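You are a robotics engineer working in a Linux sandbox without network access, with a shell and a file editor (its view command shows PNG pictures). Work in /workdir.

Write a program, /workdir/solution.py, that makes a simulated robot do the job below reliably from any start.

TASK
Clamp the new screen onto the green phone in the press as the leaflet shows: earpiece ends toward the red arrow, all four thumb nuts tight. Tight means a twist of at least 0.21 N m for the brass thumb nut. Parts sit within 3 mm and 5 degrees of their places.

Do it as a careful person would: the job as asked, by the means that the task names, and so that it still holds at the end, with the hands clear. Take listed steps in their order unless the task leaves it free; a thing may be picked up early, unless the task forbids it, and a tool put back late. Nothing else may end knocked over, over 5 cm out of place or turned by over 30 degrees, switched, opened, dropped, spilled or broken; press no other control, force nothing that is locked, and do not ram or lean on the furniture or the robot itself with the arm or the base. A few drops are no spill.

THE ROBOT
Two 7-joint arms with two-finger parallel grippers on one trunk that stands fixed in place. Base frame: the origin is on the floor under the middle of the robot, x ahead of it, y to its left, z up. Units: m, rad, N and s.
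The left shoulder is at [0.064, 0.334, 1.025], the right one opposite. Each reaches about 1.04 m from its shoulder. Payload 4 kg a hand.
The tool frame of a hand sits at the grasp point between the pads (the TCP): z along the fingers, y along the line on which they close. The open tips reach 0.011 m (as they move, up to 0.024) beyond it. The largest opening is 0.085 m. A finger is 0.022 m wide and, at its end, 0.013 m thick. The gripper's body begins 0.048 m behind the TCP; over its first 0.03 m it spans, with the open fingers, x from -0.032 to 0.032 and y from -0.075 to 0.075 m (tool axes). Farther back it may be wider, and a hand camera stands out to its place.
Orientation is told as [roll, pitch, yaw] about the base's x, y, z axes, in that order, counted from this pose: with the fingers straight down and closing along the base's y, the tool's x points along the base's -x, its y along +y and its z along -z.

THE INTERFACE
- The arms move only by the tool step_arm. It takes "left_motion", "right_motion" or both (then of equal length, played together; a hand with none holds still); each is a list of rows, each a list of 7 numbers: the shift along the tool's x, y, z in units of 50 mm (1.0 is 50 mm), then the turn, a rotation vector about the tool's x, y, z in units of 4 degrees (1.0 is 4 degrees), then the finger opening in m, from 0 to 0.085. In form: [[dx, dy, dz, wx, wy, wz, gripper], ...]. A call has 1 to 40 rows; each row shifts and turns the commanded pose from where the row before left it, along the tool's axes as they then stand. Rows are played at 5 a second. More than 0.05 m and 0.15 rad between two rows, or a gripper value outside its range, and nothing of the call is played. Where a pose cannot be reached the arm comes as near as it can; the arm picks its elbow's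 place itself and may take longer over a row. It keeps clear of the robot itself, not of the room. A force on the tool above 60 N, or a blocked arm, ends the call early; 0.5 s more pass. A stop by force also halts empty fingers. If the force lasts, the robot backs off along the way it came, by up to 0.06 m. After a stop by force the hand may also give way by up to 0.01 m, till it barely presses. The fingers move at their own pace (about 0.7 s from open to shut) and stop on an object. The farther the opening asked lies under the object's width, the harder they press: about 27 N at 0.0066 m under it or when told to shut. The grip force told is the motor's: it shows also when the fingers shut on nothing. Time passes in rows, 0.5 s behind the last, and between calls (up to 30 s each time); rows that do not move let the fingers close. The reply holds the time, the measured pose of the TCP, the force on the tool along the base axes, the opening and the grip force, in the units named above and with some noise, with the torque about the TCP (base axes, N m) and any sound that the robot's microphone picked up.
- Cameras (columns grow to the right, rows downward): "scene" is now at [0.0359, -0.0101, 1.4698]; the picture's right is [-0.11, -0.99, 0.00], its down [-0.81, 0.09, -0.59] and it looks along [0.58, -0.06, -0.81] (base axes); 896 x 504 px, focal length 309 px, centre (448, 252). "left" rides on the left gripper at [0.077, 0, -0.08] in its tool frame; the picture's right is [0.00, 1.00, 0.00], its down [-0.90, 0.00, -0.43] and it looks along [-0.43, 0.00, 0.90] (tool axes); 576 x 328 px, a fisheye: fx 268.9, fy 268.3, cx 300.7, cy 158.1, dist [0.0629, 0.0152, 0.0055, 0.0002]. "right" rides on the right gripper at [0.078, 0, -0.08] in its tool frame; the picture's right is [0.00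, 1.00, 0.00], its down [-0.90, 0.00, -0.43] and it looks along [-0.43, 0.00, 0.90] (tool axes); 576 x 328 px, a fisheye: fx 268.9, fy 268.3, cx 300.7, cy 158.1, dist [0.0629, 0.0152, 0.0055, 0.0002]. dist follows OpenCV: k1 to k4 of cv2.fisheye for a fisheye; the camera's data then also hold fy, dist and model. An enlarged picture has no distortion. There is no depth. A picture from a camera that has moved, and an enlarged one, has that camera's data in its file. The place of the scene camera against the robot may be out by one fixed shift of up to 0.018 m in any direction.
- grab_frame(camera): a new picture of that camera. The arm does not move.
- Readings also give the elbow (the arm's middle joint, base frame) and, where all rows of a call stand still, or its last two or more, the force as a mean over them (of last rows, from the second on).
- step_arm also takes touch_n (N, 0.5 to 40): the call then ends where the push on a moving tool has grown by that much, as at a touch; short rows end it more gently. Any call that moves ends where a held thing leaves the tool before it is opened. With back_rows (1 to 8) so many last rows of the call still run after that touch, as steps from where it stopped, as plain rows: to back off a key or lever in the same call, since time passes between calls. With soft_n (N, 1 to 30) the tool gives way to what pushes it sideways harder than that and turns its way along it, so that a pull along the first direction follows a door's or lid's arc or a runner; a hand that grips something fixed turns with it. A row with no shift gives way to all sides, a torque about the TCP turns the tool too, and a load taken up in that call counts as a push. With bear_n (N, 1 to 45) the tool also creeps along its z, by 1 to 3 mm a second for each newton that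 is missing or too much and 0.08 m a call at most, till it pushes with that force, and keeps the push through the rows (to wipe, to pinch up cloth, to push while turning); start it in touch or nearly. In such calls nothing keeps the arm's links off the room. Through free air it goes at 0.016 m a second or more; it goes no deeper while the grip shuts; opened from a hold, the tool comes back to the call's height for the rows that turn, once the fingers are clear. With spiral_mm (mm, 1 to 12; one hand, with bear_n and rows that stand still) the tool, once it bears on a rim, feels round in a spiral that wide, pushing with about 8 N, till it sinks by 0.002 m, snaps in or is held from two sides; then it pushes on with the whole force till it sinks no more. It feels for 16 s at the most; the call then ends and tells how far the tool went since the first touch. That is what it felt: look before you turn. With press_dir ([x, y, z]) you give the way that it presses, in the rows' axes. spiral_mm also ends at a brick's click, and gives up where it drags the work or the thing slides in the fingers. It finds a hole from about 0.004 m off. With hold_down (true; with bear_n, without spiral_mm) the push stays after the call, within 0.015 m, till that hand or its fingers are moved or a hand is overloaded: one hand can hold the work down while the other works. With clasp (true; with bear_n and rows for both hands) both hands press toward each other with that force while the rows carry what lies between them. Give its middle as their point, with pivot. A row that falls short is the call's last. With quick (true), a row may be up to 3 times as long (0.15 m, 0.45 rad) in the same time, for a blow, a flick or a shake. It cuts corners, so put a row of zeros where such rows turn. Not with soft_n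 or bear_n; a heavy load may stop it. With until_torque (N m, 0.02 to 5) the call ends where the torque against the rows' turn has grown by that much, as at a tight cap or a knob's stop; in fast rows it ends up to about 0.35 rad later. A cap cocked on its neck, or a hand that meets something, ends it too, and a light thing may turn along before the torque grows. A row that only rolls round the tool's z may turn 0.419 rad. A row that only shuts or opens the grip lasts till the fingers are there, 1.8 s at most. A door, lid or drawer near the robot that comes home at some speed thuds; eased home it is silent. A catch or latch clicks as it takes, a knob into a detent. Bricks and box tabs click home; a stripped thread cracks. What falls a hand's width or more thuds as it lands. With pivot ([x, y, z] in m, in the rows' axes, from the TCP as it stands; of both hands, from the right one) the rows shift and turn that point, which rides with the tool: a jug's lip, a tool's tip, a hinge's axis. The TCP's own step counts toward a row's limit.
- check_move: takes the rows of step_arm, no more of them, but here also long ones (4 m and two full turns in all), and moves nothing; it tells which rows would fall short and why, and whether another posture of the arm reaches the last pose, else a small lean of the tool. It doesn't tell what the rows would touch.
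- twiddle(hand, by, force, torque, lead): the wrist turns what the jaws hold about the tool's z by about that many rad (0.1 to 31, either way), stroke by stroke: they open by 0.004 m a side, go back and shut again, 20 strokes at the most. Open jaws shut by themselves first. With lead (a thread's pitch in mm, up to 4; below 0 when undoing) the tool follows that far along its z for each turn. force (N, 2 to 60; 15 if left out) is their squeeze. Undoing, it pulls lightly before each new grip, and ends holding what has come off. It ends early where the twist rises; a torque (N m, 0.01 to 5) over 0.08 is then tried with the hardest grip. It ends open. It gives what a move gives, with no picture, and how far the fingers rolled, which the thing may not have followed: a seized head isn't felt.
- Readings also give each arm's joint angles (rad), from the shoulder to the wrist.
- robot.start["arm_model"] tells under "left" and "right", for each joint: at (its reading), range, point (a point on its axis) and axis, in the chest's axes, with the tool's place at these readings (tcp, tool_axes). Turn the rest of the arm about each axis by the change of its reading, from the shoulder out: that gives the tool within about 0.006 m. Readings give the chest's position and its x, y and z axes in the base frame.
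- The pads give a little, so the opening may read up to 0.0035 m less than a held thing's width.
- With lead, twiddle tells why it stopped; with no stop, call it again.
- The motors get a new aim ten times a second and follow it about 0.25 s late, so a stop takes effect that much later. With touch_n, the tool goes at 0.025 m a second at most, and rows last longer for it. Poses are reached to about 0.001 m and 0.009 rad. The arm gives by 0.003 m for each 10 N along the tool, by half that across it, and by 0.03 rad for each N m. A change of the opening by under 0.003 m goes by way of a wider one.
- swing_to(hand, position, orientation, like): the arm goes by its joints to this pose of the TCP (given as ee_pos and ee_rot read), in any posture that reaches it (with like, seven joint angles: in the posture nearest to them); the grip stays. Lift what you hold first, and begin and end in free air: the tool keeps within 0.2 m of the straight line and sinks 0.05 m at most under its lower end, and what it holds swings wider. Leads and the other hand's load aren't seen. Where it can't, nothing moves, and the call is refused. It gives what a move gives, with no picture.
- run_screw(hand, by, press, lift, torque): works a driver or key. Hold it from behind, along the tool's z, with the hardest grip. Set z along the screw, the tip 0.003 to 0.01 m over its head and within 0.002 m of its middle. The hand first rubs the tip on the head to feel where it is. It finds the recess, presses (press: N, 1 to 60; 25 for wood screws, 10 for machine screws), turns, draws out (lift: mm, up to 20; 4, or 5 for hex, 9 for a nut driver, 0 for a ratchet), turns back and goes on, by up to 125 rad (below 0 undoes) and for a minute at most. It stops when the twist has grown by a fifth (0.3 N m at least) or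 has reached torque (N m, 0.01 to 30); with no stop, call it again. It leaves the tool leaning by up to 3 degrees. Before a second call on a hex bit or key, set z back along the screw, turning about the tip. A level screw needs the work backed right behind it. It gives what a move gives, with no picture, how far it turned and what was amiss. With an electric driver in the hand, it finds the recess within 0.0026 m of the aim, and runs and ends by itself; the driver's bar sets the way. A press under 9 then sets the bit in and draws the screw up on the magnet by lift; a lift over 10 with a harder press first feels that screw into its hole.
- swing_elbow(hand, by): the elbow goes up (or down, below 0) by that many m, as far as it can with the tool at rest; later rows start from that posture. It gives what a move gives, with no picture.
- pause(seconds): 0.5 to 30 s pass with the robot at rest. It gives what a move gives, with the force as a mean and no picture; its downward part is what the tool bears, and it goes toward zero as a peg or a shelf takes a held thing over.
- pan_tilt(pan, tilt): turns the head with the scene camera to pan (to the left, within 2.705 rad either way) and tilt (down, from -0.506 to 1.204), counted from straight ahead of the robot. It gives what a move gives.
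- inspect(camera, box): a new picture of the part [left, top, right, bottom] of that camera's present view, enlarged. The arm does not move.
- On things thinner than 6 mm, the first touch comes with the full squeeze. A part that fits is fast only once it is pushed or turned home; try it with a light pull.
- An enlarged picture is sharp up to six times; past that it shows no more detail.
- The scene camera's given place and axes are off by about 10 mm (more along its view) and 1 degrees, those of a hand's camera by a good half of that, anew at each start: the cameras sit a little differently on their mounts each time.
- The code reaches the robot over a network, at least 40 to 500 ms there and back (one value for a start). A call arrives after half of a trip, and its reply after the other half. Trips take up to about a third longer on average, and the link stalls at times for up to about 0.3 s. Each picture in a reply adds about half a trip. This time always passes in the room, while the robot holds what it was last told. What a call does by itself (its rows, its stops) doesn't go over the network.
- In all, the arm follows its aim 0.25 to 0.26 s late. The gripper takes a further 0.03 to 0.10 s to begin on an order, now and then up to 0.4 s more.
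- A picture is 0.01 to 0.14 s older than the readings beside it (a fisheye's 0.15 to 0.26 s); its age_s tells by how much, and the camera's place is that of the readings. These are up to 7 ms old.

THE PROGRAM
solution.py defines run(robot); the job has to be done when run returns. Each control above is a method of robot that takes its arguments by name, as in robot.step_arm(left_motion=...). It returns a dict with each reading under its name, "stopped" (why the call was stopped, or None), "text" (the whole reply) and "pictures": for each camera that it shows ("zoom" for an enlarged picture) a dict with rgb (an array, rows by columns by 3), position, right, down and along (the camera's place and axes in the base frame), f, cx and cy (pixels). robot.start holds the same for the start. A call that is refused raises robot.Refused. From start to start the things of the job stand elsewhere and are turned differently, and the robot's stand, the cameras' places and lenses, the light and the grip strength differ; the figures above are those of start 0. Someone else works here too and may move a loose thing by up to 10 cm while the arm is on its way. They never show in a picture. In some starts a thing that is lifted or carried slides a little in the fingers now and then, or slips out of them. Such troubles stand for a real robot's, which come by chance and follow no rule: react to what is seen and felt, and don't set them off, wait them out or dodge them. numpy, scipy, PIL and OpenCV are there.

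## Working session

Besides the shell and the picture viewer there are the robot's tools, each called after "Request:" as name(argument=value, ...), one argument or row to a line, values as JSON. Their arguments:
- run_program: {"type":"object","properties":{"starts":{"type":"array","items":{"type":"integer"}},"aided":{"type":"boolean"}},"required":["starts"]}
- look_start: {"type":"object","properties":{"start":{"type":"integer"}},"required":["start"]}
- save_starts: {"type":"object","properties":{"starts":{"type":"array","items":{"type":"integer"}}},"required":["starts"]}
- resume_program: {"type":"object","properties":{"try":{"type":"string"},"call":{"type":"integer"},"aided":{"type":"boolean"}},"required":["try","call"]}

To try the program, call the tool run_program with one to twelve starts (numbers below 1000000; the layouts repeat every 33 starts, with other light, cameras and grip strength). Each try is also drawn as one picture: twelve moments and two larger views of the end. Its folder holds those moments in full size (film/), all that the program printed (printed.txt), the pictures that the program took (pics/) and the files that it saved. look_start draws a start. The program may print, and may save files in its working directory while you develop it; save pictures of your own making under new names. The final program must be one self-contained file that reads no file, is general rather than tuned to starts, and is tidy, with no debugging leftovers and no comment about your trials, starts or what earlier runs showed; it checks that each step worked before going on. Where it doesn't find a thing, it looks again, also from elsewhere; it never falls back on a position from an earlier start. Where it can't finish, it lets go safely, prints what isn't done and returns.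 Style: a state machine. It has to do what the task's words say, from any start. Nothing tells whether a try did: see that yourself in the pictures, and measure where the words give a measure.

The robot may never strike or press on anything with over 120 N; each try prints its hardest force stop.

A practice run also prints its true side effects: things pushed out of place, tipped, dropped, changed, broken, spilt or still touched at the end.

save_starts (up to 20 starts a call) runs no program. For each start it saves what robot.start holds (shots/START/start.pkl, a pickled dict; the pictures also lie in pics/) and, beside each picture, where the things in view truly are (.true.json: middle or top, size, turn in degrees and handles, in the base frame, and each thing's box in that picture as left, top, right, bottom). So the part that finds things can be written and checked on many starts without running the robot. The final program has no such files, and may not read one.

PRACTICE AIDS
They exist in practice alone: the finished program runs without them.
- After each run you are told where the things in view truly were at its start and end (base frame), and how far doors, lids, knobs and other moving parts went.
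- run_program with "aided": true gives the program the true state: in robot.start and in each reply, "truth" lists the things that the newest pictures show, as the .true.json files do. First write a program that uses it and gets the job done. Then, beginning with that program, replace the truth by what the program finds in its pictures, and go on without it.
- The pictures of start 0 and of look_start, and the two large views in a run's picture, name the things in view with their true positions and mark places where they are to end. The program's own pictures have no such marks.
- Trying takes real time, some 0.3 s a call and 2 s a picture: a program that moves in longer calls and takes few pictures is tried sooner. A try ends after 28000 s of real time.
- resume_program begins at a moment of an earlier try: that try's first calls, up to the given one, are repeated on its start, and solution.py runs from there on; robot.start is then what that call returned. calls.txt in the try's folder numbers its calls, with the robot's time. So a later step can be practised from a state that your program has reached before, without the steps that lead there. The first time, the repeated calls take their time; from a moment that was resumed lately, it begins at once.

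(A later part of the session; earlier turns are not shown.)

Request:
run_program(
  starts=[1,2,5,7,8,9,13,15],
  aided=true,
)

```text
start 1: the program ran to its end; ended at 686 s after 265 calls; force stops 0; side effects: none; picture: runs/036_start1/film.png
truly, at the start (base frame, m): orange rubber pad middle [0.522, -0.012, 0.753], turned 103.0 degrees; screenless green phone middle [0.46, -0.205, 0.753], turned 152.0 degrees; white-edged new screen middle [0.74, -0.121, 0.743], turned 2.0 degrees; orange rubber pad middle [0.787, 0.11, 0.744], turned -98.0 degrees; clear press plate middle [0.683, -0.313, 0.757], turned -104.0 degrees; brass thumb nut middle [0.508, -0.309, 0.747], turned -21.0 degrees; brass thumb nut middle [0.55, -0.414, 0.747], turned 58.0 degrees; brass thumb nut middle [0.564, -0.269, 0.747], turned 90.0 degrees; brass thumb nut middle [0.634, -0.432, 0.747], turned -11.0 degrees; flip phone middle [0.5, 0.245, 0.748], turned -86.0 degrees; travel charger middle [0.619, 0.244, 0.748], turned -96.0 degrees; earphones middle [0.715, 0.245, 0.748], turned -87.0 degrees; mailer right inner wall middle [0.545, 0.358, 0.741], turned to 0.0 degrees (shut 90.0, open 0.0); mailer right wall top middle [0.545, 0.39, 0.741], turned to 0.0 degrees (shut 90.0, open 0.0)
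truly, at the end (base frame, m): orange rubber pad middle [0.58, -0.165, 0.754], turned 90.0 degrees; screenless green phone middle [0.58, -0.165, 0.761], turned -90.0 degrees; white-edged new screen middle [0.581, -0.165, 0.765], turned -90.0 degrees; orange rubber pad middle [0.58, -0.165, 0.769], turned 90.0 degrees; clear press plate middle [0.58, -0.165, 0.789], turned -90.0 degrees; brass thumb nut middle [0.508, -0.309, 0.747], turned -21.0 degrees; brass thumb nut middle [0.55, -0.414, 0.747], turned 58.0 degrees; brass thumb nut middle [0.563, -0.272, 0.747], turned 104.0 degrees; brass thumb nut middle [0.634, -0.432, 0.747], turned -11.0 degrees; mailer right front ear middle [0.461, 0.43, 0.741], turned to -0.0 degrees (shut 90.0, open 0.0); flip phone middle [0.5, 0.245, 0.748], turned -86.0 degrees; mailer right inner wall middle [0.545, 0.358, 0.741], turned to 0.0 degrees (shut 90.0, open 0.0); mailer right wall top middle [0.545, 0.39, 0.741], turned to 0.0 degrees (shut 90.0, open 0.0); mailer right outer wall middle [0.545, 0.422, 0.741], turned to -0.0 degrees (shut 90.0, open 0.0); mailer front wall middle [0.46, 0.545, 0.741], turned to 0.0 degrees (shut 90.0, open 0.0); mailer middle [0.545, 0.545, 0.741], turned -90.0 degrees
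truly, parts that move: mailer right inner wall turns from 90 (shut) to 0 (open) degrees: 0 at the start, 0 to 0 on the way, 0 at the end; mailer right wall top turns from 90 (shut) to 0 (open) degrees: 0 at the start, 0 to 0 on the way, 0 at the end; mailer right front ear turns from 90 (shut) to 0 (open) degrees: -0 at the start, -0 to -0 on the way, -0 at the end; mailer right outer wall turns from 90 (shut) to 0 (open) degrees: -0 at the start, -0 to -0 on the way, -0 at the end; mailer front wall turns from 90 (shut) to 0 (open) degrees: 0 at the start, 0 to 0 on the way, 0 at the end; mailer right back ear turns from 90 (shut) to 0 (open) degrees: 0 at the start, 0 to 0 on the way, 0 at the end; mailer right lid wing turns from 90 (shut) to 0 (open) degrees: 0 at the start, 0 to 0 on the way, 0 at the end
@61 DROP pad 37  true [ 558. -114.  778.] tilt 23 yaw 111.0
@62 lower: the pad has left the fingers
@103 DROP phone 60  true [ 559. -227.  766.] tilt 23 yaw -50.0
@104 lower: the phone has left the fingers
@145 DROP screen 29  true [ 609. -159.  770.] tilt 3 yaw -80.0
@146 lower: the screen has left the fingers
@195 DROP pad 79  true [ 580. -165.  754.] tilt 0 yaw 90.0
@196 lower: the pad has left the fingers
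@236 DROP plate 84  true [ 633. -276.  780.] tilt 24 yaw -89.0
@237 lower: the plate has left the fingers
@265 Not done: a nut is not in place, a nut is not in place, a nut is not in place, a nut is not in place

start 2: the program ran to its end; ended at 645 s after 256 calls; force stops 0; side effects: none; picture: runs/036_start2/film.png
truly, at the start (base frame, m): orange rubber pad middle [0.389, 0.042, 0.752], turned -54.0 degrees; screenless green phone middle [0.369, -0.117, 0.753], turned -57.0 degrees; white-edged new screen middle [0.601, -0.084, 0.752], turned 22.0 degrees; orange rubber pad middle [0.592, 0.088, 0.748], turned 178.0 degrees; clear press plate middle [0.592, -0.387, 0.757], turned -85.0 degrees; brass thumb nut middle [0.347, -0.208, 0.747], turned 29.0 degrees; brass thumb nut middle [0.568, -0.485, 0.747], turned 90.0 degrees; brass thumb nut middle [0.641, -0.235, 0.747], turned 93.0 degrees; brass thumb nut middle [0.445, -0.34, 0.747], turned 114.0 degrees; flip phone middle [0.4, 0.195, 0.748], turned -86.0 degrees; travel charger middle [0.519, 0.194, 0.748], turned -96.0 degrees
truly, at the end (base frame, m): orange rubber pad middle [0.48, -0.214, 0.754], turned -90.0 degrees; screenless green phone middle [0.48, -0.214, 0.761], turned -90.0 degrees; white-edged new screen middle [0.48, -0.215, 0.765], turned -90.0 degrees; orange rubber pad middle [0.48, -0.215, 0.769], turned 90.0 degrees; clear press plate middle [0.48, -0.215, 0.789], turned -90.0 degrees; brass thumb nut middle [0.347, -0.208, 0.747], turned 29.0 degrees; brass thumb nut middle [0.568, -0.485, 0.747], turned 90.0 degrees; brass thumb nut middle [0.641, -0.235, 0.747], turned 93.0 degrees; brass thumb nut middle [0.445, -0.34, 0.747], turned 114.0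 degrees; mailer right front ear middle [0.361, 0.38, 0.741], turned to -0.0 degrees (shut 90.0, open 0.0); mailer right outer wall middle [0.445, 0.373, 0.741], turned to -0.0 degrees (shut 90.0, open 0.0); mailer right wall top middle [0.445, 0.34, 0.741], turned to 0.0 degrees (shut 90.0, open 0.0); mailer right inner wall middle [0.445, 0.309, 0.741], turned to 0.0 degrees (shut 90.0, open 0.0); mailer front wall middle [0.36, 0.495, 0.741], turned to 0.0 degrees (shut 90.0, open 0.0); flip phone middle [0.4, 0.195, 0.748], turned -86.0 degrees; mailer middle [0.445, 0.495, 0.741], turned -90.0 degrees
truly, parts that move: mailer right front ear turns from 90 (shut) to 0 (open) degrees: -0 at the start, -0 to -0 on the way, -0 at the end; mailer right outer wall turns from 90 (shut) to 0 (open) degrees: -0 at the start, -0 to -0 on the way, -0 at the end; mailer right wall top turns from 90 (shut) to 0 (open) degrees: 0 at the start, 0 to 0 on the way, 0 at the end; mailer right inner wall turns from 90 (shut) to 0 (open) degrees: 0 at the start, 0 to 0 on the way, 0 at the end; mailer front wall turns from 90 (shut) to 0 (open) degrees: 0 at the start, 0 to 0 on the way, 0 at the end; mailer right back ear turns from 90 (shut) to 0 (open) degrees: 0 at the start, 0 to 0 on the way, 0 at the end; mailer right lid wing turns from 90 (shut) to 0 (open) degrees: 0 at the start, 0 to 0 on the way, 0 at the end
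@63 DROP phone 88  true [375. -97. 754.] tilt 174 yaw 83.0
@64 lower: the phone has left the fingers
@139 DROP screen 83  true [ 489. -127.  753.] tilt 179 yaw 126.0
@140 lower: the screen has left the fingers
@225 DROP plate 37  true [ 497. -246.  800.] tilt 9 yaw -90.0
@226 lower: the plate has left the fingers
@256 Not done: a nut is not in place, a nut is not in place, a nut is not in place, a nut is not in place

start 5: the program ran to its end; ended at 606 s after 233 calls; force stops 0; side effects: none; picture: runs/036_start5/film.png
truly, at the start (base frame, m): orange rubber pad middle [0.503, 0.131, 0.745], turned -165.0 degrees; screenless green phone middle [0.569, -0.067, 0.756], turned 101.0 degrees; white-edged new screen middle [0.668, -0.048, 0.753], turned -147.0 degrees; orange rubber pad middle [0.656, 0.139, 0.744], turned 115.0 degrees; clear press plate middle [0.688, -0.355, 0.757], turned 162.0 degrees; brass thumb nut middle [0.696, -0.155, 0.747], turned -1.0 degrees; brass thumb nut middle [0.552, -0.293, 0.747], turned 54.0 degrees; brass thumb nut middle [0.755, -0.099, 0.747], turned -89.0 degrees; brass thumb nut middle [0.499, -0.391, 0.747], turned -121.0 degrees; flip phone middle [0.5, 0.245, 0.748], turned -86.0 degrees; travel charger middle [0.619, 0.244, 0.748], turned -96.0 degrees; earphones middle [0.715, 0.245, 0.748], turned -87.0 degrees
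truly, at the end (base frame, m): orange rubber pad middle [0.58, -0.164, 0.754], turned -90.0 degrees; screenless green phone middle [0.58, -0.165, 0.761], turned -90.0 degrees; white-edged new screen middle [0.58, -0.165, 0.765], turned -90.0 degrees; orange rubber pad middle [0.58, -0.165, 0.769], turned 90.0 degrees; clear press plate middle [0.58, -0.164, 0.789], turned 90.0 degrees; brass thumb nut middle [0.696, -0.155, 0.747], turned -1.0 degrees; brass thumb nut middle [0.552, -0.293, 0.747], turned 54.0 degrees; brass thumb nut middle [0.755, -0.099, 0.747], turned -89.0 degrees; brass thumb nut middle [0.499, -0.391, 0.747], turned -121.0 degrees; mailer right front ear middle [0.461, 0.43, 0.741], turned to -0.0 degrees (shut 90.0, open 0.0); flip phone middle [0.5, 0.245, 0.748], turned -86.0 degrees; mailer right inner wall middle [0.545, 0.358, 0.741], turned to 0.0 degrees (shut 90.0, open 0.0); mailer right wall top middle [0.545, 0.39, 0.741], turned to 0.0 degrees (shut 90.0, open 0.0); mailer right outer wall middle [0.545, 0.422, 0.741], turned to -0.0 degrees (shut 90.0, open 0.0); mailer front wall middle [0.46, 0.545, 0.741], turned to 0.0 degrees (shut 90.0, open 0.0); mailer middle [0.545, 0.545, 0.741], turned -90.0 degrees
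truly, parts that move: mailer right front ear turns from 90 (shut) to 0 (open) degrees: -0 at the start, -0 to -0 on the way, -0 at the end; mailer right inner wall turns from 90 (shut) to 0 (open) degrees: 0 at the start, 0 to 0 on the way, 0 at the end; mailer right wall top turns from 90 (shut) to 0 (open) degrees: 0 at the start, 0 to 0 on the way, 0 at the end; mailer right outer wall turns from 90 (shut) to 0 (open) degrees: -0 at the start, -0 to -0 on the way, -0 at the end; mailer front wall turns from 90 (shut) to 0 (open) degrees: 0 at the start, 0 to 0 on the way, 0 at the end; mailer right back ear turns from 90 (shut) to 0 (open) degrees: 0 at the start, 0 to 0 on the way, 0 at the end
@46 DROP pad 68  true [560. -96. 763.] tilt 1 yaw -124.0
@47 lower: the pad has left the fingers
@86 DROP phone 33  true [ 579. -121.  759.] tilt 8 yaw -161.0
@87 lower: the phone has left the fingers
@126 DROP screen 72  true [651. -95. 760.] tilt 36 yaw -112.0
@127 lower: the screen has left the fingers
@202 DROP plate 21  true [ 591. -183.  805.] tilt 0 yaw 97.0
@203 lower: the plate has left the fingers
@233 Not done: a nut is not in place, a nut is not in place, a nut is not in place, a nut is not in place

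start 7: the program ran to its end; ended at 589 s after 248 calls; force stops 0; side effects: none; picture: runs/036_start7/film.png
truly, at the start (base frame, m): orange rubber pad middle [0.501, 0.104, 0.75], turned -53.0 degrees; screenless green phone middle [0.547, -0.06, 0.756], turned -165.0 degrees; white-edged new screen middle [0.718, -0.18, 0.748], turned 48.0 degrees; orange rubber pad middle [0.719, 0.125, 0.745], turned 25.0 degrees; clear press plate middle [0.69, -0.386, 0.757], turned -85.0 degrees; brass thumb nut middle [0.451, -0.342, 0.747], turned 169.0 degrees; brass thumb nut middle [0.457, -0.229, 0.747], turned 42.0 degrees; brass thumb nut middle [0.629, -0.281, 0.747], turned -160.0 degrees; brass thumb nut middle [0.539, -0.353, 0.747], turned 129.0 degrees; flip phone middle [0.5, 0.245, 0.748], turned -86.0 degrees; travel charger middle [0.619, 0.244, 0.748], turned -96.0 degrees; earphones middle [0.715, 0.245, 0.748], turned -87.0 degrees; mailer right inner wall middle [0.545, 0.359, 0.741], turned to 0.0 degrees (shut 90.0, open 0.0); mailer right wall top middle [0.545, 0.39, 0.741], turned to 0.0 degrees (shut 90.0, open 0.0); mailer right outer wall middle [0.545, 0.423, 0.741], turned to -0.0 degrees (shut 90.0, open 0.0)
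truly, at the end (base frame, m): orange rubber pad middle [0.58, -0.165, 0.754], turned -90.0 degrees; screenless green phone middle [0.58, -0.165, 0.761], turned -90.0 degrees; white-edged new screen middle [0.58, -0.165, 0.765], turned -90.0 degrees; orange rubber pad middle [0.58, -0.165, 0.769], turned 90.0 degrees; clear press plate middle [0.58, -0.165, 0.789], turned -90.0 degrees; brass thumb nut middle [0.451, -0.342, 0.747], turned 169.0 degrees; brass thumb nut middle [0.457, -0.229, 0.747], turned 42.0 degrees; brass thumb nut middle [0.63, -0.279, 0.747], turned -159.0 degrees; brass thumb nut middle [0.539, -0.353, 0.747], turned 129.0 degrees; mailer right front ear middle [0.461, 0.43, 0.741], turned to -0.0 degrees (shut 90.0, open 0.0); flip phone middle [0.5, 0.245, 0.748], turned -86.0 degrees; mailer right inner wall middle [0.545, 0.359, 0.741], turned to 0.0 degrees (shut 90.0, open 0.0); mailer right wall top middle [0.545, 0.39, 0.741], turned to 0.0 degrees (shut 90.0, open 0.0); mailer right outer wall middle [0.545, 0.423, 0.741], turned to -0.0 degrees (shut 90.0, open 0.0); mailer front wall middle [0.46, 0.545, 0.741], turned to 0.0 degrees (shut 90.0, open 0.0); mailer middle [0.545, 0.545, 0.741], turned -90.0 degrees
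truly, parts that move: mailer right inner wall turns from 90 (shut) to 0 (open) degrees: 0 at the start, 0 to 0 on the way, 0 at the end; mailer right wall top turns from 90 (shut) to 0 (open) degrees: 0 at the start, 0 to 0 on the way, 0 at the end; mailer right outer wall turns from 90 (shut) to 0 (open) degrees: -0 at the start, -0 to -0 on the way, -0 at the end; mailer right front ear turns from 90 (shut) to 0 (open) degrees: -0 at the start, -0 to -0 on the way, -0 at the end; mailer front wall turns from 90 (shut) to 0 (open) degrees: 0 at the start, 0 to 0 on the way, 0 at the end; mailer right lid wing turns from 90 (shut) to 0 (open) degrees: 0 at the start, 0 to 0 on the way, 0 at the end; mailer right back ear turns from 90 (shut) to 0 (open) degrees: 0 at the start, 0 to 0 on the way, 0 at the end
@78 DROP phone 69  true [624. -66. 756.] tilt 1 yaw -114.0
@79 lower: the phone has left the fingers
@120 DROP screen 93  true [ 702. -168.  749.] tilt 10 yaw -17.0
@121 lower: the screen has left the fingers
@176 DROP pad 50  true [ 580. -165.  754.] tilt 0 yaw -90.0
@177 lower: the pad has left the fingers
@219 DROP plate 76  true [ 603. -264.  783.] tilt 24 yaw -101.0
@220 lower: the plate has left the fingers
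@248 Not done: a nut is not in place, a nut is not in place, a nut is not in place, a nut is not in place

start 8: the program ran to its end; ended at 610 s after 261 calls; force stops 0; side effects: none; picture: runs/036_start8/film.png
truly, at the start (base frame, m): orange rubber pad middle [0.483, 0.103, 0.749], turned 88.0 degrees; screenless green phone middle [0.715, -0.097, 0.752], turned -89.0 degrees; white-edged new screen middle [0.7, -0.006, 0.752], turned 100.0 degrees; orange rubber pad middle [0.687, 0.106, 0.75], turned -115.0 degrees; clear press plate middle [0.67, -0.333, 0.757], turned -119.0 degrees; brass thumb nut middle [0.518, -0.418, 0.747], turned 167.0 degrees; brass thumb nut middle [0.513, -0.324, 0.747], turned -76.0 degrees; brass thumb nut middle [0.467, -0.173, 0.747], turned -106.0 degrees; brass thumb nut middle [0.445, -0.393, 0.747], turned -87.0 degrees; flip phone middle [0.5, 0.245, 0.748], turned -86.0 degrees; travel charger middle [0.619, 0.244, 0.748], turned -96.0 degrees; earphones middle [0.715, 0.245, 0.748], turned -87.0 degrees; mailer right inner wall middle [0.545, 0.358, 0.741], turned to 0.0 degrees (shut 90.0, open 0.0); mailer right wall top middle [0.545, 0.39, 0.741], turned to 0.0 degrees (shut 90.0, open 0.0); mailer right outer wall middle [0.545, 0.422, 0.741], turned to -0.0 degrees (shut 90.0, open 0.0); mailer right front ear middle [0.461, 0.43, 0.741], turned to -0.0 degrees (shut 90.0, open 0.0)
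truly, at the end (base frame, m): orange rubber pad middle [0.58, -0.165, 0.754], turned 90.0 degrees; screenless green phone middle [0.58, -0.165, 0.761], turned -90.0 degrees; white-edged new screen middle [0.58, -0.164, 0.765], turned -90.0 degrees; orange rubber pad middle [0.58, -0.164, 0.769], turned 90.0 degrees; clear press plate middle [0.58, -0.165, 0.789], turned -90.0 degrees; brass thumb nut middle [0.518, -0.418, 0.747], turned 167.0 degrees; brass thumb nut middle [0.513, -0.324, 0.747], turned -76.0 degrees; brass thumb nut middle [0.467, -0.173, 0.747], turned -106.0 degrees; brass thumb nut middle [0.445, -0.393, 0.747], turned -87.0 degrees; mailer right front ear middle [0.461, 0.43, 0.741], turned to -0.0 degrees (shut 90.0, open 0.0); flip phone middle [0.5, 0.245, 0.748], turned -86.0 degrees; mailer right inner wall middle [0.545, 0.358, 0.741], turned to 0.0 degrees (shut 90.0, open 0.0); mailer right wall top middle [0.545, 0.39, 0.741], turned to 0.0 degrees (shut 90.0, open 0.0); mailer right outer wall middle [0.545, 0.422, 0.741], turned to -0.0 degrees (shut 90.0, open 0.0); mailer front wall middle [0.46, 0.545, 0.741], turned to 0.0 degrees (shut 90.0, open 0.0); mailer middle [0.545, 0.545, 0.741], turned -90.0 degrees
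truly, parts that move: mailer right inner wall turns from 90 (shut) to 0 (open) degrees: 0 at the start, 0 to 0 on the way, 0 at the end; mailer right wall top turns from 90 (shut) to 0 (open) degrees: 0 at the start, 0 to 0 on the way, 0 at the end; mailer right outer wall turns from 90 (shut) to 0 (open) degrees: -0 at the start, -0 to -0 on the way, -0 at the end; mailer right front ear turns from 90 (shut) to 0 (open) degrees: -0 at the start, -0 to -0 on the way, -0 at the end; mailer front wall turns from 90 (shut) to 0 (open) degrees: 0 at the start, 0 to 0 on the way, 0 at the end; mailer right back ear turns from 90 (shut) to 0 (open) degrees: 0 at the start, 0 to 0 on the way, 0 at the end
@63 DROP phone 14  true [ 618. -165.  772.] tilt 10 yaw -116.0
@64 lower: the phone has left the fingers
@105 DROP screen 35  true [ 594. -109.  762.] tilt 17 yaw -157.0
@106 lower: the screen has left the fingers
@157 DROP pad 94  true [ 580. -165.  754.] tilt 0 yaw 90.0
@158 lower: the pad has left the fingers
@232 DROP plate 79  true [ 620. -276.  780.] tilt 24 yaw -95.0
@233 lower: the plate has left the fingers
@261 Not done: a nut is not in place, a nut is not in place, a nut is not in place, a nut is not in place

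start 9: the program ran to its end; ended at 968 s after 342 calls; force stops 0; side effects: none; picture: runs/036_start9/film.png
truly, at the start (base frame, m): orange rubber pad middle [0.477, 0.138, 0.748], turned -153.0 degrees; screenless green phone middle [0.458, -0.041, 0.754], turned 139.0 degrees; white-edged new screen middle [0.694, -0.048, 0.752], turned -134.0 degrees; orange rubber pad middle [0.648, 0.134, 0.745], turned -165.0 degrees; clear press plate middle [0.684, -0.403, 0.757], turned 166.0 degrees; brass thumb nut middle [0.62, -0.27, 0.747], turned -3.0 degrees; brass thumb nut middle [0.488, -0.393, 0.747], turned -180.0 degrees; brass thumb nut middle [0.498, -0.266, 0.747], turned 17.0 degrees; brass thumb nut middle [0.686, -0.27, 0.747], turned 95.0 degrees; flip phone middle [0.5, 0.245, 0.748], turned -86.0 degrees
truly, at the end (base frame, m): orange rubber pad middle [0.58, -0.165, 0.754], turned 90.0 degrees; screenless green phone middle [0.58, -0.164, 0.761], turned -90.0 degrees; white-edged new screen middle [0.58, -0.165, 0.765], turned -90.0 degrees; orange rubber pad middle [0.58, -0.164, 0.769], turned 90.0 degrees; clear press plate middle [0.581, -0.165, 0.789], turned 90.0 degrees; brass thumb nut middle [0.62, -0.27, 0.747], turned -3.0 degrees; brass thumb nut middle [0.488, -0.393, 0.747], turned -180.0 degrees; brass thumb nut middle [0.498, -0.266, 0.747], turned 17.0 degrees; brass thumb nut middle [0.686, -0.27, 0.747], turned 95.0 degrees; mailer right front ear middle [0.461, 0.43, 0.741], turned to -0.0 degrees (shut 90.0, open 0.0); flip phone middle [0.5, 0.245, 0.748], turned -86.0 degrees; mailer right inner wall middle [0.545, 0.358, 0.741], turned to 0.0 degrees (shut 90.0, open 0.0); mailer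 right wall top middle [0.545, 0.39, 0.741], turned to 0.0 degrees (shut 90.0, open 0.0); mailer right outer wall middle [0.545, 0.422, 0.741], turned to -0.0 degrees (shut 90.0, open 0.0); mailer front wall middle [0.46, 0.545, 0.741], turned to 0.0 degrees (shut 90.0, open 0.0); mailer middle [0.545, 0.545, 0.741], turned -90.0 degrees
truly, parts that move: mailer right front ear turns from 90 (shut) to 0 (open) degrees: -0 at the start, -0 to -0 on the way, -0 at the end; mailer right inner wall turns from 90 (shut) to 0 (open) degrees: 0 at the start, 0 to 0 on the way, 0 at the end; mailer right wall top turns from 90 (shut) to 0 (open) degrees: 0 at the start, 0 to 0 on the way, 0 at the end; mailer right outer wall turns from 90 (shut) to 0 (open) degrees: -0 at the start, -0 to -0 on the way, -0 at the end; mailer front wall turns from 90 (shut) to 0 (open) degrees: 0 at the start, 0 to 0 on the way, 0 at the end; mailer right back ear turns from 90 (shut) to 0 (open) degrees: 0 at the start, 0 to 0 on the way, 0 at the end
@56 DROP pad 85  true [624. -89. 767.] tilt 52 yaw -108.0
@57 lower: the pad has left the fingers
@123 DROP phone 11  true [ 558. -167.  769.] tilt 8 yaw -95.0
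@124 lower: the phone has left the fingers
@171 DROP screen 73  true [661. -69. 751.] tilt 167 yaw 33.0
@172 lower: the screen has left the fingers
@181 choose: the screen is not in sight
@202 take_over: the hands cannot meet
@203 putting the screen that lies face down down where it is: stopped (right hand): the held thing left the tool; t
@224 lower: the screen has left the fingers
@263 DROP pad 24  true [ 580. -165.  754.] tilt 0 yaw 90.0
@264 lower: the pad has left the fingers
@306 DROP plate 27  true [ 583. -182.  799.] tilt 13 yaw 91.0
@307 lower: the plate has left the fingers
@339 Not done: a nut is not in place, a nut is not in place, a nut is not in place, a nut is not in place

start 13: the program ran to its end; ended at 779 s after 272 calls; force stops 0; side effects: none; picture: runs/036_start13/film.png
truly, at the start (base frame, m): orange rubber pad middle [0.542, 0.058, 0.75], turned -105.0 degrees; screenless green phone middle [0.624, -0.122, 0.756], turned -174.0 degrees; white-edged new screen middle [0.755, -0.045, 0.752], turned -145.0 degrees; orange rubber pad middle [0.731, 0.095, 0.744], turned 115.0 degrees; clear press plate middle [0.71, -0.432, 0.757], turned 114.0 degrees; brass thumb nut middle [0.642, -0.311, 0.747], turned 12.0 degrees; brass thumb nut middle [0.585, -0.319, 0.747], turned 155.0 degrees; brass thumb nut middle [0.553, -0.427, 0.747], turned 86.0 degrees; brass thumb nut middle [0.492, -0.374, 0.747], turned 12.0 degrees; flip phone middle [0.55, 0.195, 0.748], turned -86.0 degrees; travel charger middle [0.669, 0.194, 0.748], turned -96.0 degrees
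truly, at the end (base frame, m): orange rubber pad middle [0.63, -0.214, 0.754], turned -90.0 degrees; screenless green phone middle [0.63, -0.215, 0.761], turned -90.0 degrees; white-edged new screen middle [0.63, -0.214, 0.765], turned -90.0 degrees; orange rubber pad middle [0.63, -0.215, 0.769], turned 90.0 degrees; clear press plate middle [0.63, -0.214, 0.789], turned 90.0 degrees; brass thumb nut middle [0.642, -0.311, 0.747], turned 12.0 degrees; brass thumb nut middle [0.585, -0.319, 0.747], turned 155.0 degrees; brass thumb nut middle [0.553, -0.427, 0.747], turned 86.0 degrees; brass thumb nut middle [0.492, -0.374, 0.747], turned 12.0 degrees; mailer right front ear middle [0.511, 0.38, 0.741], turned to -0.0 degrees (shut 90.0, open 0.0); mailer front wall middle [0.51, 0.495, 0.741], turned to 0.0 degrees (shut 90.0, open 0.0); mailer right outer wall middle [0.595, 0.373, 0.741], turned to -0.0 degrees (shut 90.0, open 0.0); mailer right wall top middle [0.595, 0.34, 0.741], turned to 0.0 degrees (shut 90.0, open 0.0); flip phone middle [0.55, 0.195, 0.748], turned -86.0 degrees; mailer right inner wall middle [0.595, 0.309, 0.741], turned to 0.0 degrees (shut 90.0, open 0.0); mailer middle [0.595, 0.495, 0.741], turned -90.0 degrees
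truly, parts that move: mailer right front ear turns from 90 (shut) to 0 (open) degrees: -0 at the start, -0 to -0 on the way, -0 at the end; mailer front wall turns from 90 (shut) to 0 (open) degrees: 0 at the start, 0 to 0 on the way, 0 at the end; mailer right outer wall turns from 90 (shut) to 0 (open) degrees: -0 at the start, -0 to -0 on the way, -0 at the end; mailer right wall top turns from 90 (shut) to 0 (open) degrees: 0 at the start, 0 to 0 on the way, 0 at the end; mailer right inner wall turns from 90 (shut) to 0 (open) degrees: 0 at the start, 0 to 0 on the way, 0 at the end; mailer right back ear turns from 90 (shut) to 0 (open) degrees: 0 at the start, 0 to 0 on the way, 0 at the end; mailer right lid wing turns from 90 (shut) to 0 (open) degrees: 0 at the start, 0 to 0 on the way, 0 at the end
@84 DROP phone 77  true [ 590. -132.  754.] tilt 11 yaw -99.0
@85 lower: the phone has left the fingers
@150 DROP screen 69  true [ 588. -140.  759.] tilt 33 yaw -103.0
@151 lower: the screen has left the fingers
@163 approach: the screen is not where it should be
@241 DROP plate 18  true [ 636. -231.  805.] tilt 0 yaw 92.0
@242 lower: the plate has left the fingers
@272 Not done: a nut is not in place, a nut is not in place, a nut is not in place, a nut is not in place

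start 15: the program ran to its end; ended at 562 s after 235 calls; force stops 0; side effects: none; picture: runs/036_start15/film.png
truly, at the start (base frame, m): orange rubber pad middle [0.468, 0.117, 0.75], turned -2.0 degrees; screenless green phone middle [0.458, -0.106, 0.752], turned -173.0 degrees; white-edged new screen middle [0.698, -0.095, 0.751], turned -170.0 degrees; orange rubber pad middle [0.698, 0.075, 0.753], turned -78.0 degrees; clear press plate middle [0.695, -0.326, 0.757], turned -93.0 degrees; brass thumb nut middle [0.706, -0.224, 0.747], turned -170.0 degrees; brass thumb nut middle [0.559, -0.429, 0.747], turned -38.0 degrees; brass thumb nut middle [0.539, -0.272, 0.747], turned 53.0 degrees; brass thumb nut middle [0.466, -0.236, 0.747], turned -25.0 degrees; flip phone middle [0.5, 0.245, 0.748], turned -86.0 degrees; travel charger middle [0.619, 0.244, 0.748], turned -96.0 degrees
truly, at the end (base frame, m): orange rubber pad middle [0.58, -0.165, 0.769], turned -90.0 degrees; screenless green phone middle [0.581, -0.165, 0.761], turned -90.0 degrees; white-edged new screen middle [0.58, -0.165, 0.765], turned -90.0 degrees; orange rubber pad middle [0.58, -0.165, 0.754], turned -90.0 degrees; clear press plate middle [0.579, -0.165, 0.789], turned -90.0 degrees; brass thumb nut middle [0.707, -0.227, 0.747], turned -171.0 degrees; brass thumb nut middle [0.559, -0.429, 0.747], turned -38.0 degrees; brass thumb nut middle [0.539, -0.272, 0.747], turned 53.0 degrees; brass thumb nut middle [0.466, -0.236, 0.747], turned -25.0 degrees; mailer right front ear middle [0.461, 0.43, 0.741], turned to -0.0 degrees (shut 90.0, open 0.0); flip phone middle [0.5, 0.245, 0.748], turned -86.0 degrees; mailer right inner wall middle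 [0.545, 0.359, 0.741], turned to 0.0 degrees (shut 90.0, open 0.0); mailer right wall top middle [0.545, 0.39, 0.741], turned to 0.0 degrees (shut 90.0, open 0.0); mailer right outer wall middle [0.545, 0.423, 0.741], turned to -0.0 degrees (shut 90.0, open 0.0); mailer front wall middle [0.46, 0.545, 0.741], turned to 0.0 degrees (shut 90.0, open 0.0); mailer middle [0.545, 0.545, 0.741], turned -90.0 degrees
truly, parts that move: mailer right front ear turns from 90 (shut) to 0 (open) degrees: -0 at the start, -0 to -0 on the way, -0 at the end; mailer right inner wall turns from 90 (shut) to 0 (open) degrees: 0 at the start, 0 to 0 on the way, 0 at the end; mailer right wall top turns from 90 (shut) to 0 (open) degrees: 0 at the start, 0 to 0 on the way, 0 at the end; mailer right outer wall turns from 90 (shut) to 0 (open) degrees: -0 at the start, -0 to -0 on the way, -0 at the end; mailer front wall turns from 90 (shut) to 0 (open) degrees: 0 at the start, 0 to 0 on the way, 0 at the end; mailer right back ear turns from 90 (shut) to 0 (open) degrees: 0 at the start, 0 to 0 on the way, 0 at the end
@46 DROP pad 32  true [ 593. -144.  766.] tilt 11 yaw -97.0
@47 lower: the pad has left the fingers
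@88 DROP phone 88  true [ 473. -135.  753.] tilt 17 yaw -178.0
@89 lower: the phone has left the fingers
@132 DROP screen 51  true [ 620. -147.  770.] tilt 6 yaw -98.0
@133 lower: the screen has left the fingers
@193 DROP plate 89  true [ 651. -267.  782.] tilt 25 yaw -72.0
@194 lower: the plate has left the fingers
@206 approach: the plate is not where it should be
@235 Not done: a nut is not in place, a nut is not in place, a nut is not in place, a nut is not in place
```

```bash
cd /workdir/dev && ls && cat build.sh && wc -l [0-9]*.py && ls ../runs | tail -20
```

```text
10_geom.py
20_view.py
30_fit.py
35_kinds.py
40_survey.py
45_bench.py
50_arm.py
55_plan.py
70_job.py
L
_resume.py
_stop.py
build.sh
cal12.pkl
cal8.pkl
debug.py
ed.py
lib.py
m_dims.py
m_map.py
m_parts.py
m_parts2.py
m_press.py
m_press2.py
m_rack.py
m_tab.py
mont.py
off.py
resume.py
t_back.py
t_back2.py
t_cal.py
t_cal2.py
t_choose.py
t_collect.py
t_detect.py
t_ends.py
t_find.py
t_first.py
t_hand.py
t_hand2.py
t_hard.py
t_meet.py
t_noway.py
t_nut.py
t_nut3.py
t_nut4.py
t_nut5.py
t_nutplan.py
t_plan.py
t_plate.py
t_scores.py
t_survey.py
t_tmp.py
t_v.py
x_bear.py
x_chaos.py
x_drag.py
x_drop.py
x_flip.py
x_nut.py
x_roll.py
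x_scr.py
x_tol.py
x_torque.py
#!/bin/sh
cd /workdir/dev; cat [0-9][0-9]_*.py $@ > ../solution.py; cd ..; python3 -m py_compile solution.py && wc -l solution.py
    82 10_geom.py
   110 20_view.py
   203 30_fit.py
   191 35_kinds.py
   186 40_survey.py
   168 45_bench.py
   202 50_arm.py
   364 55_plan.py
   529 70_job.py
  2035 total
031_start11
031_start14
031_start2
031_start3
031_start4
031_start5
031_start6
032_start1
032_start4
033_start1
034_start4
035_start3
036_start1
036_start13
036_start15
036_start2
036_start5
036_start7
036_start8
036_start9
```

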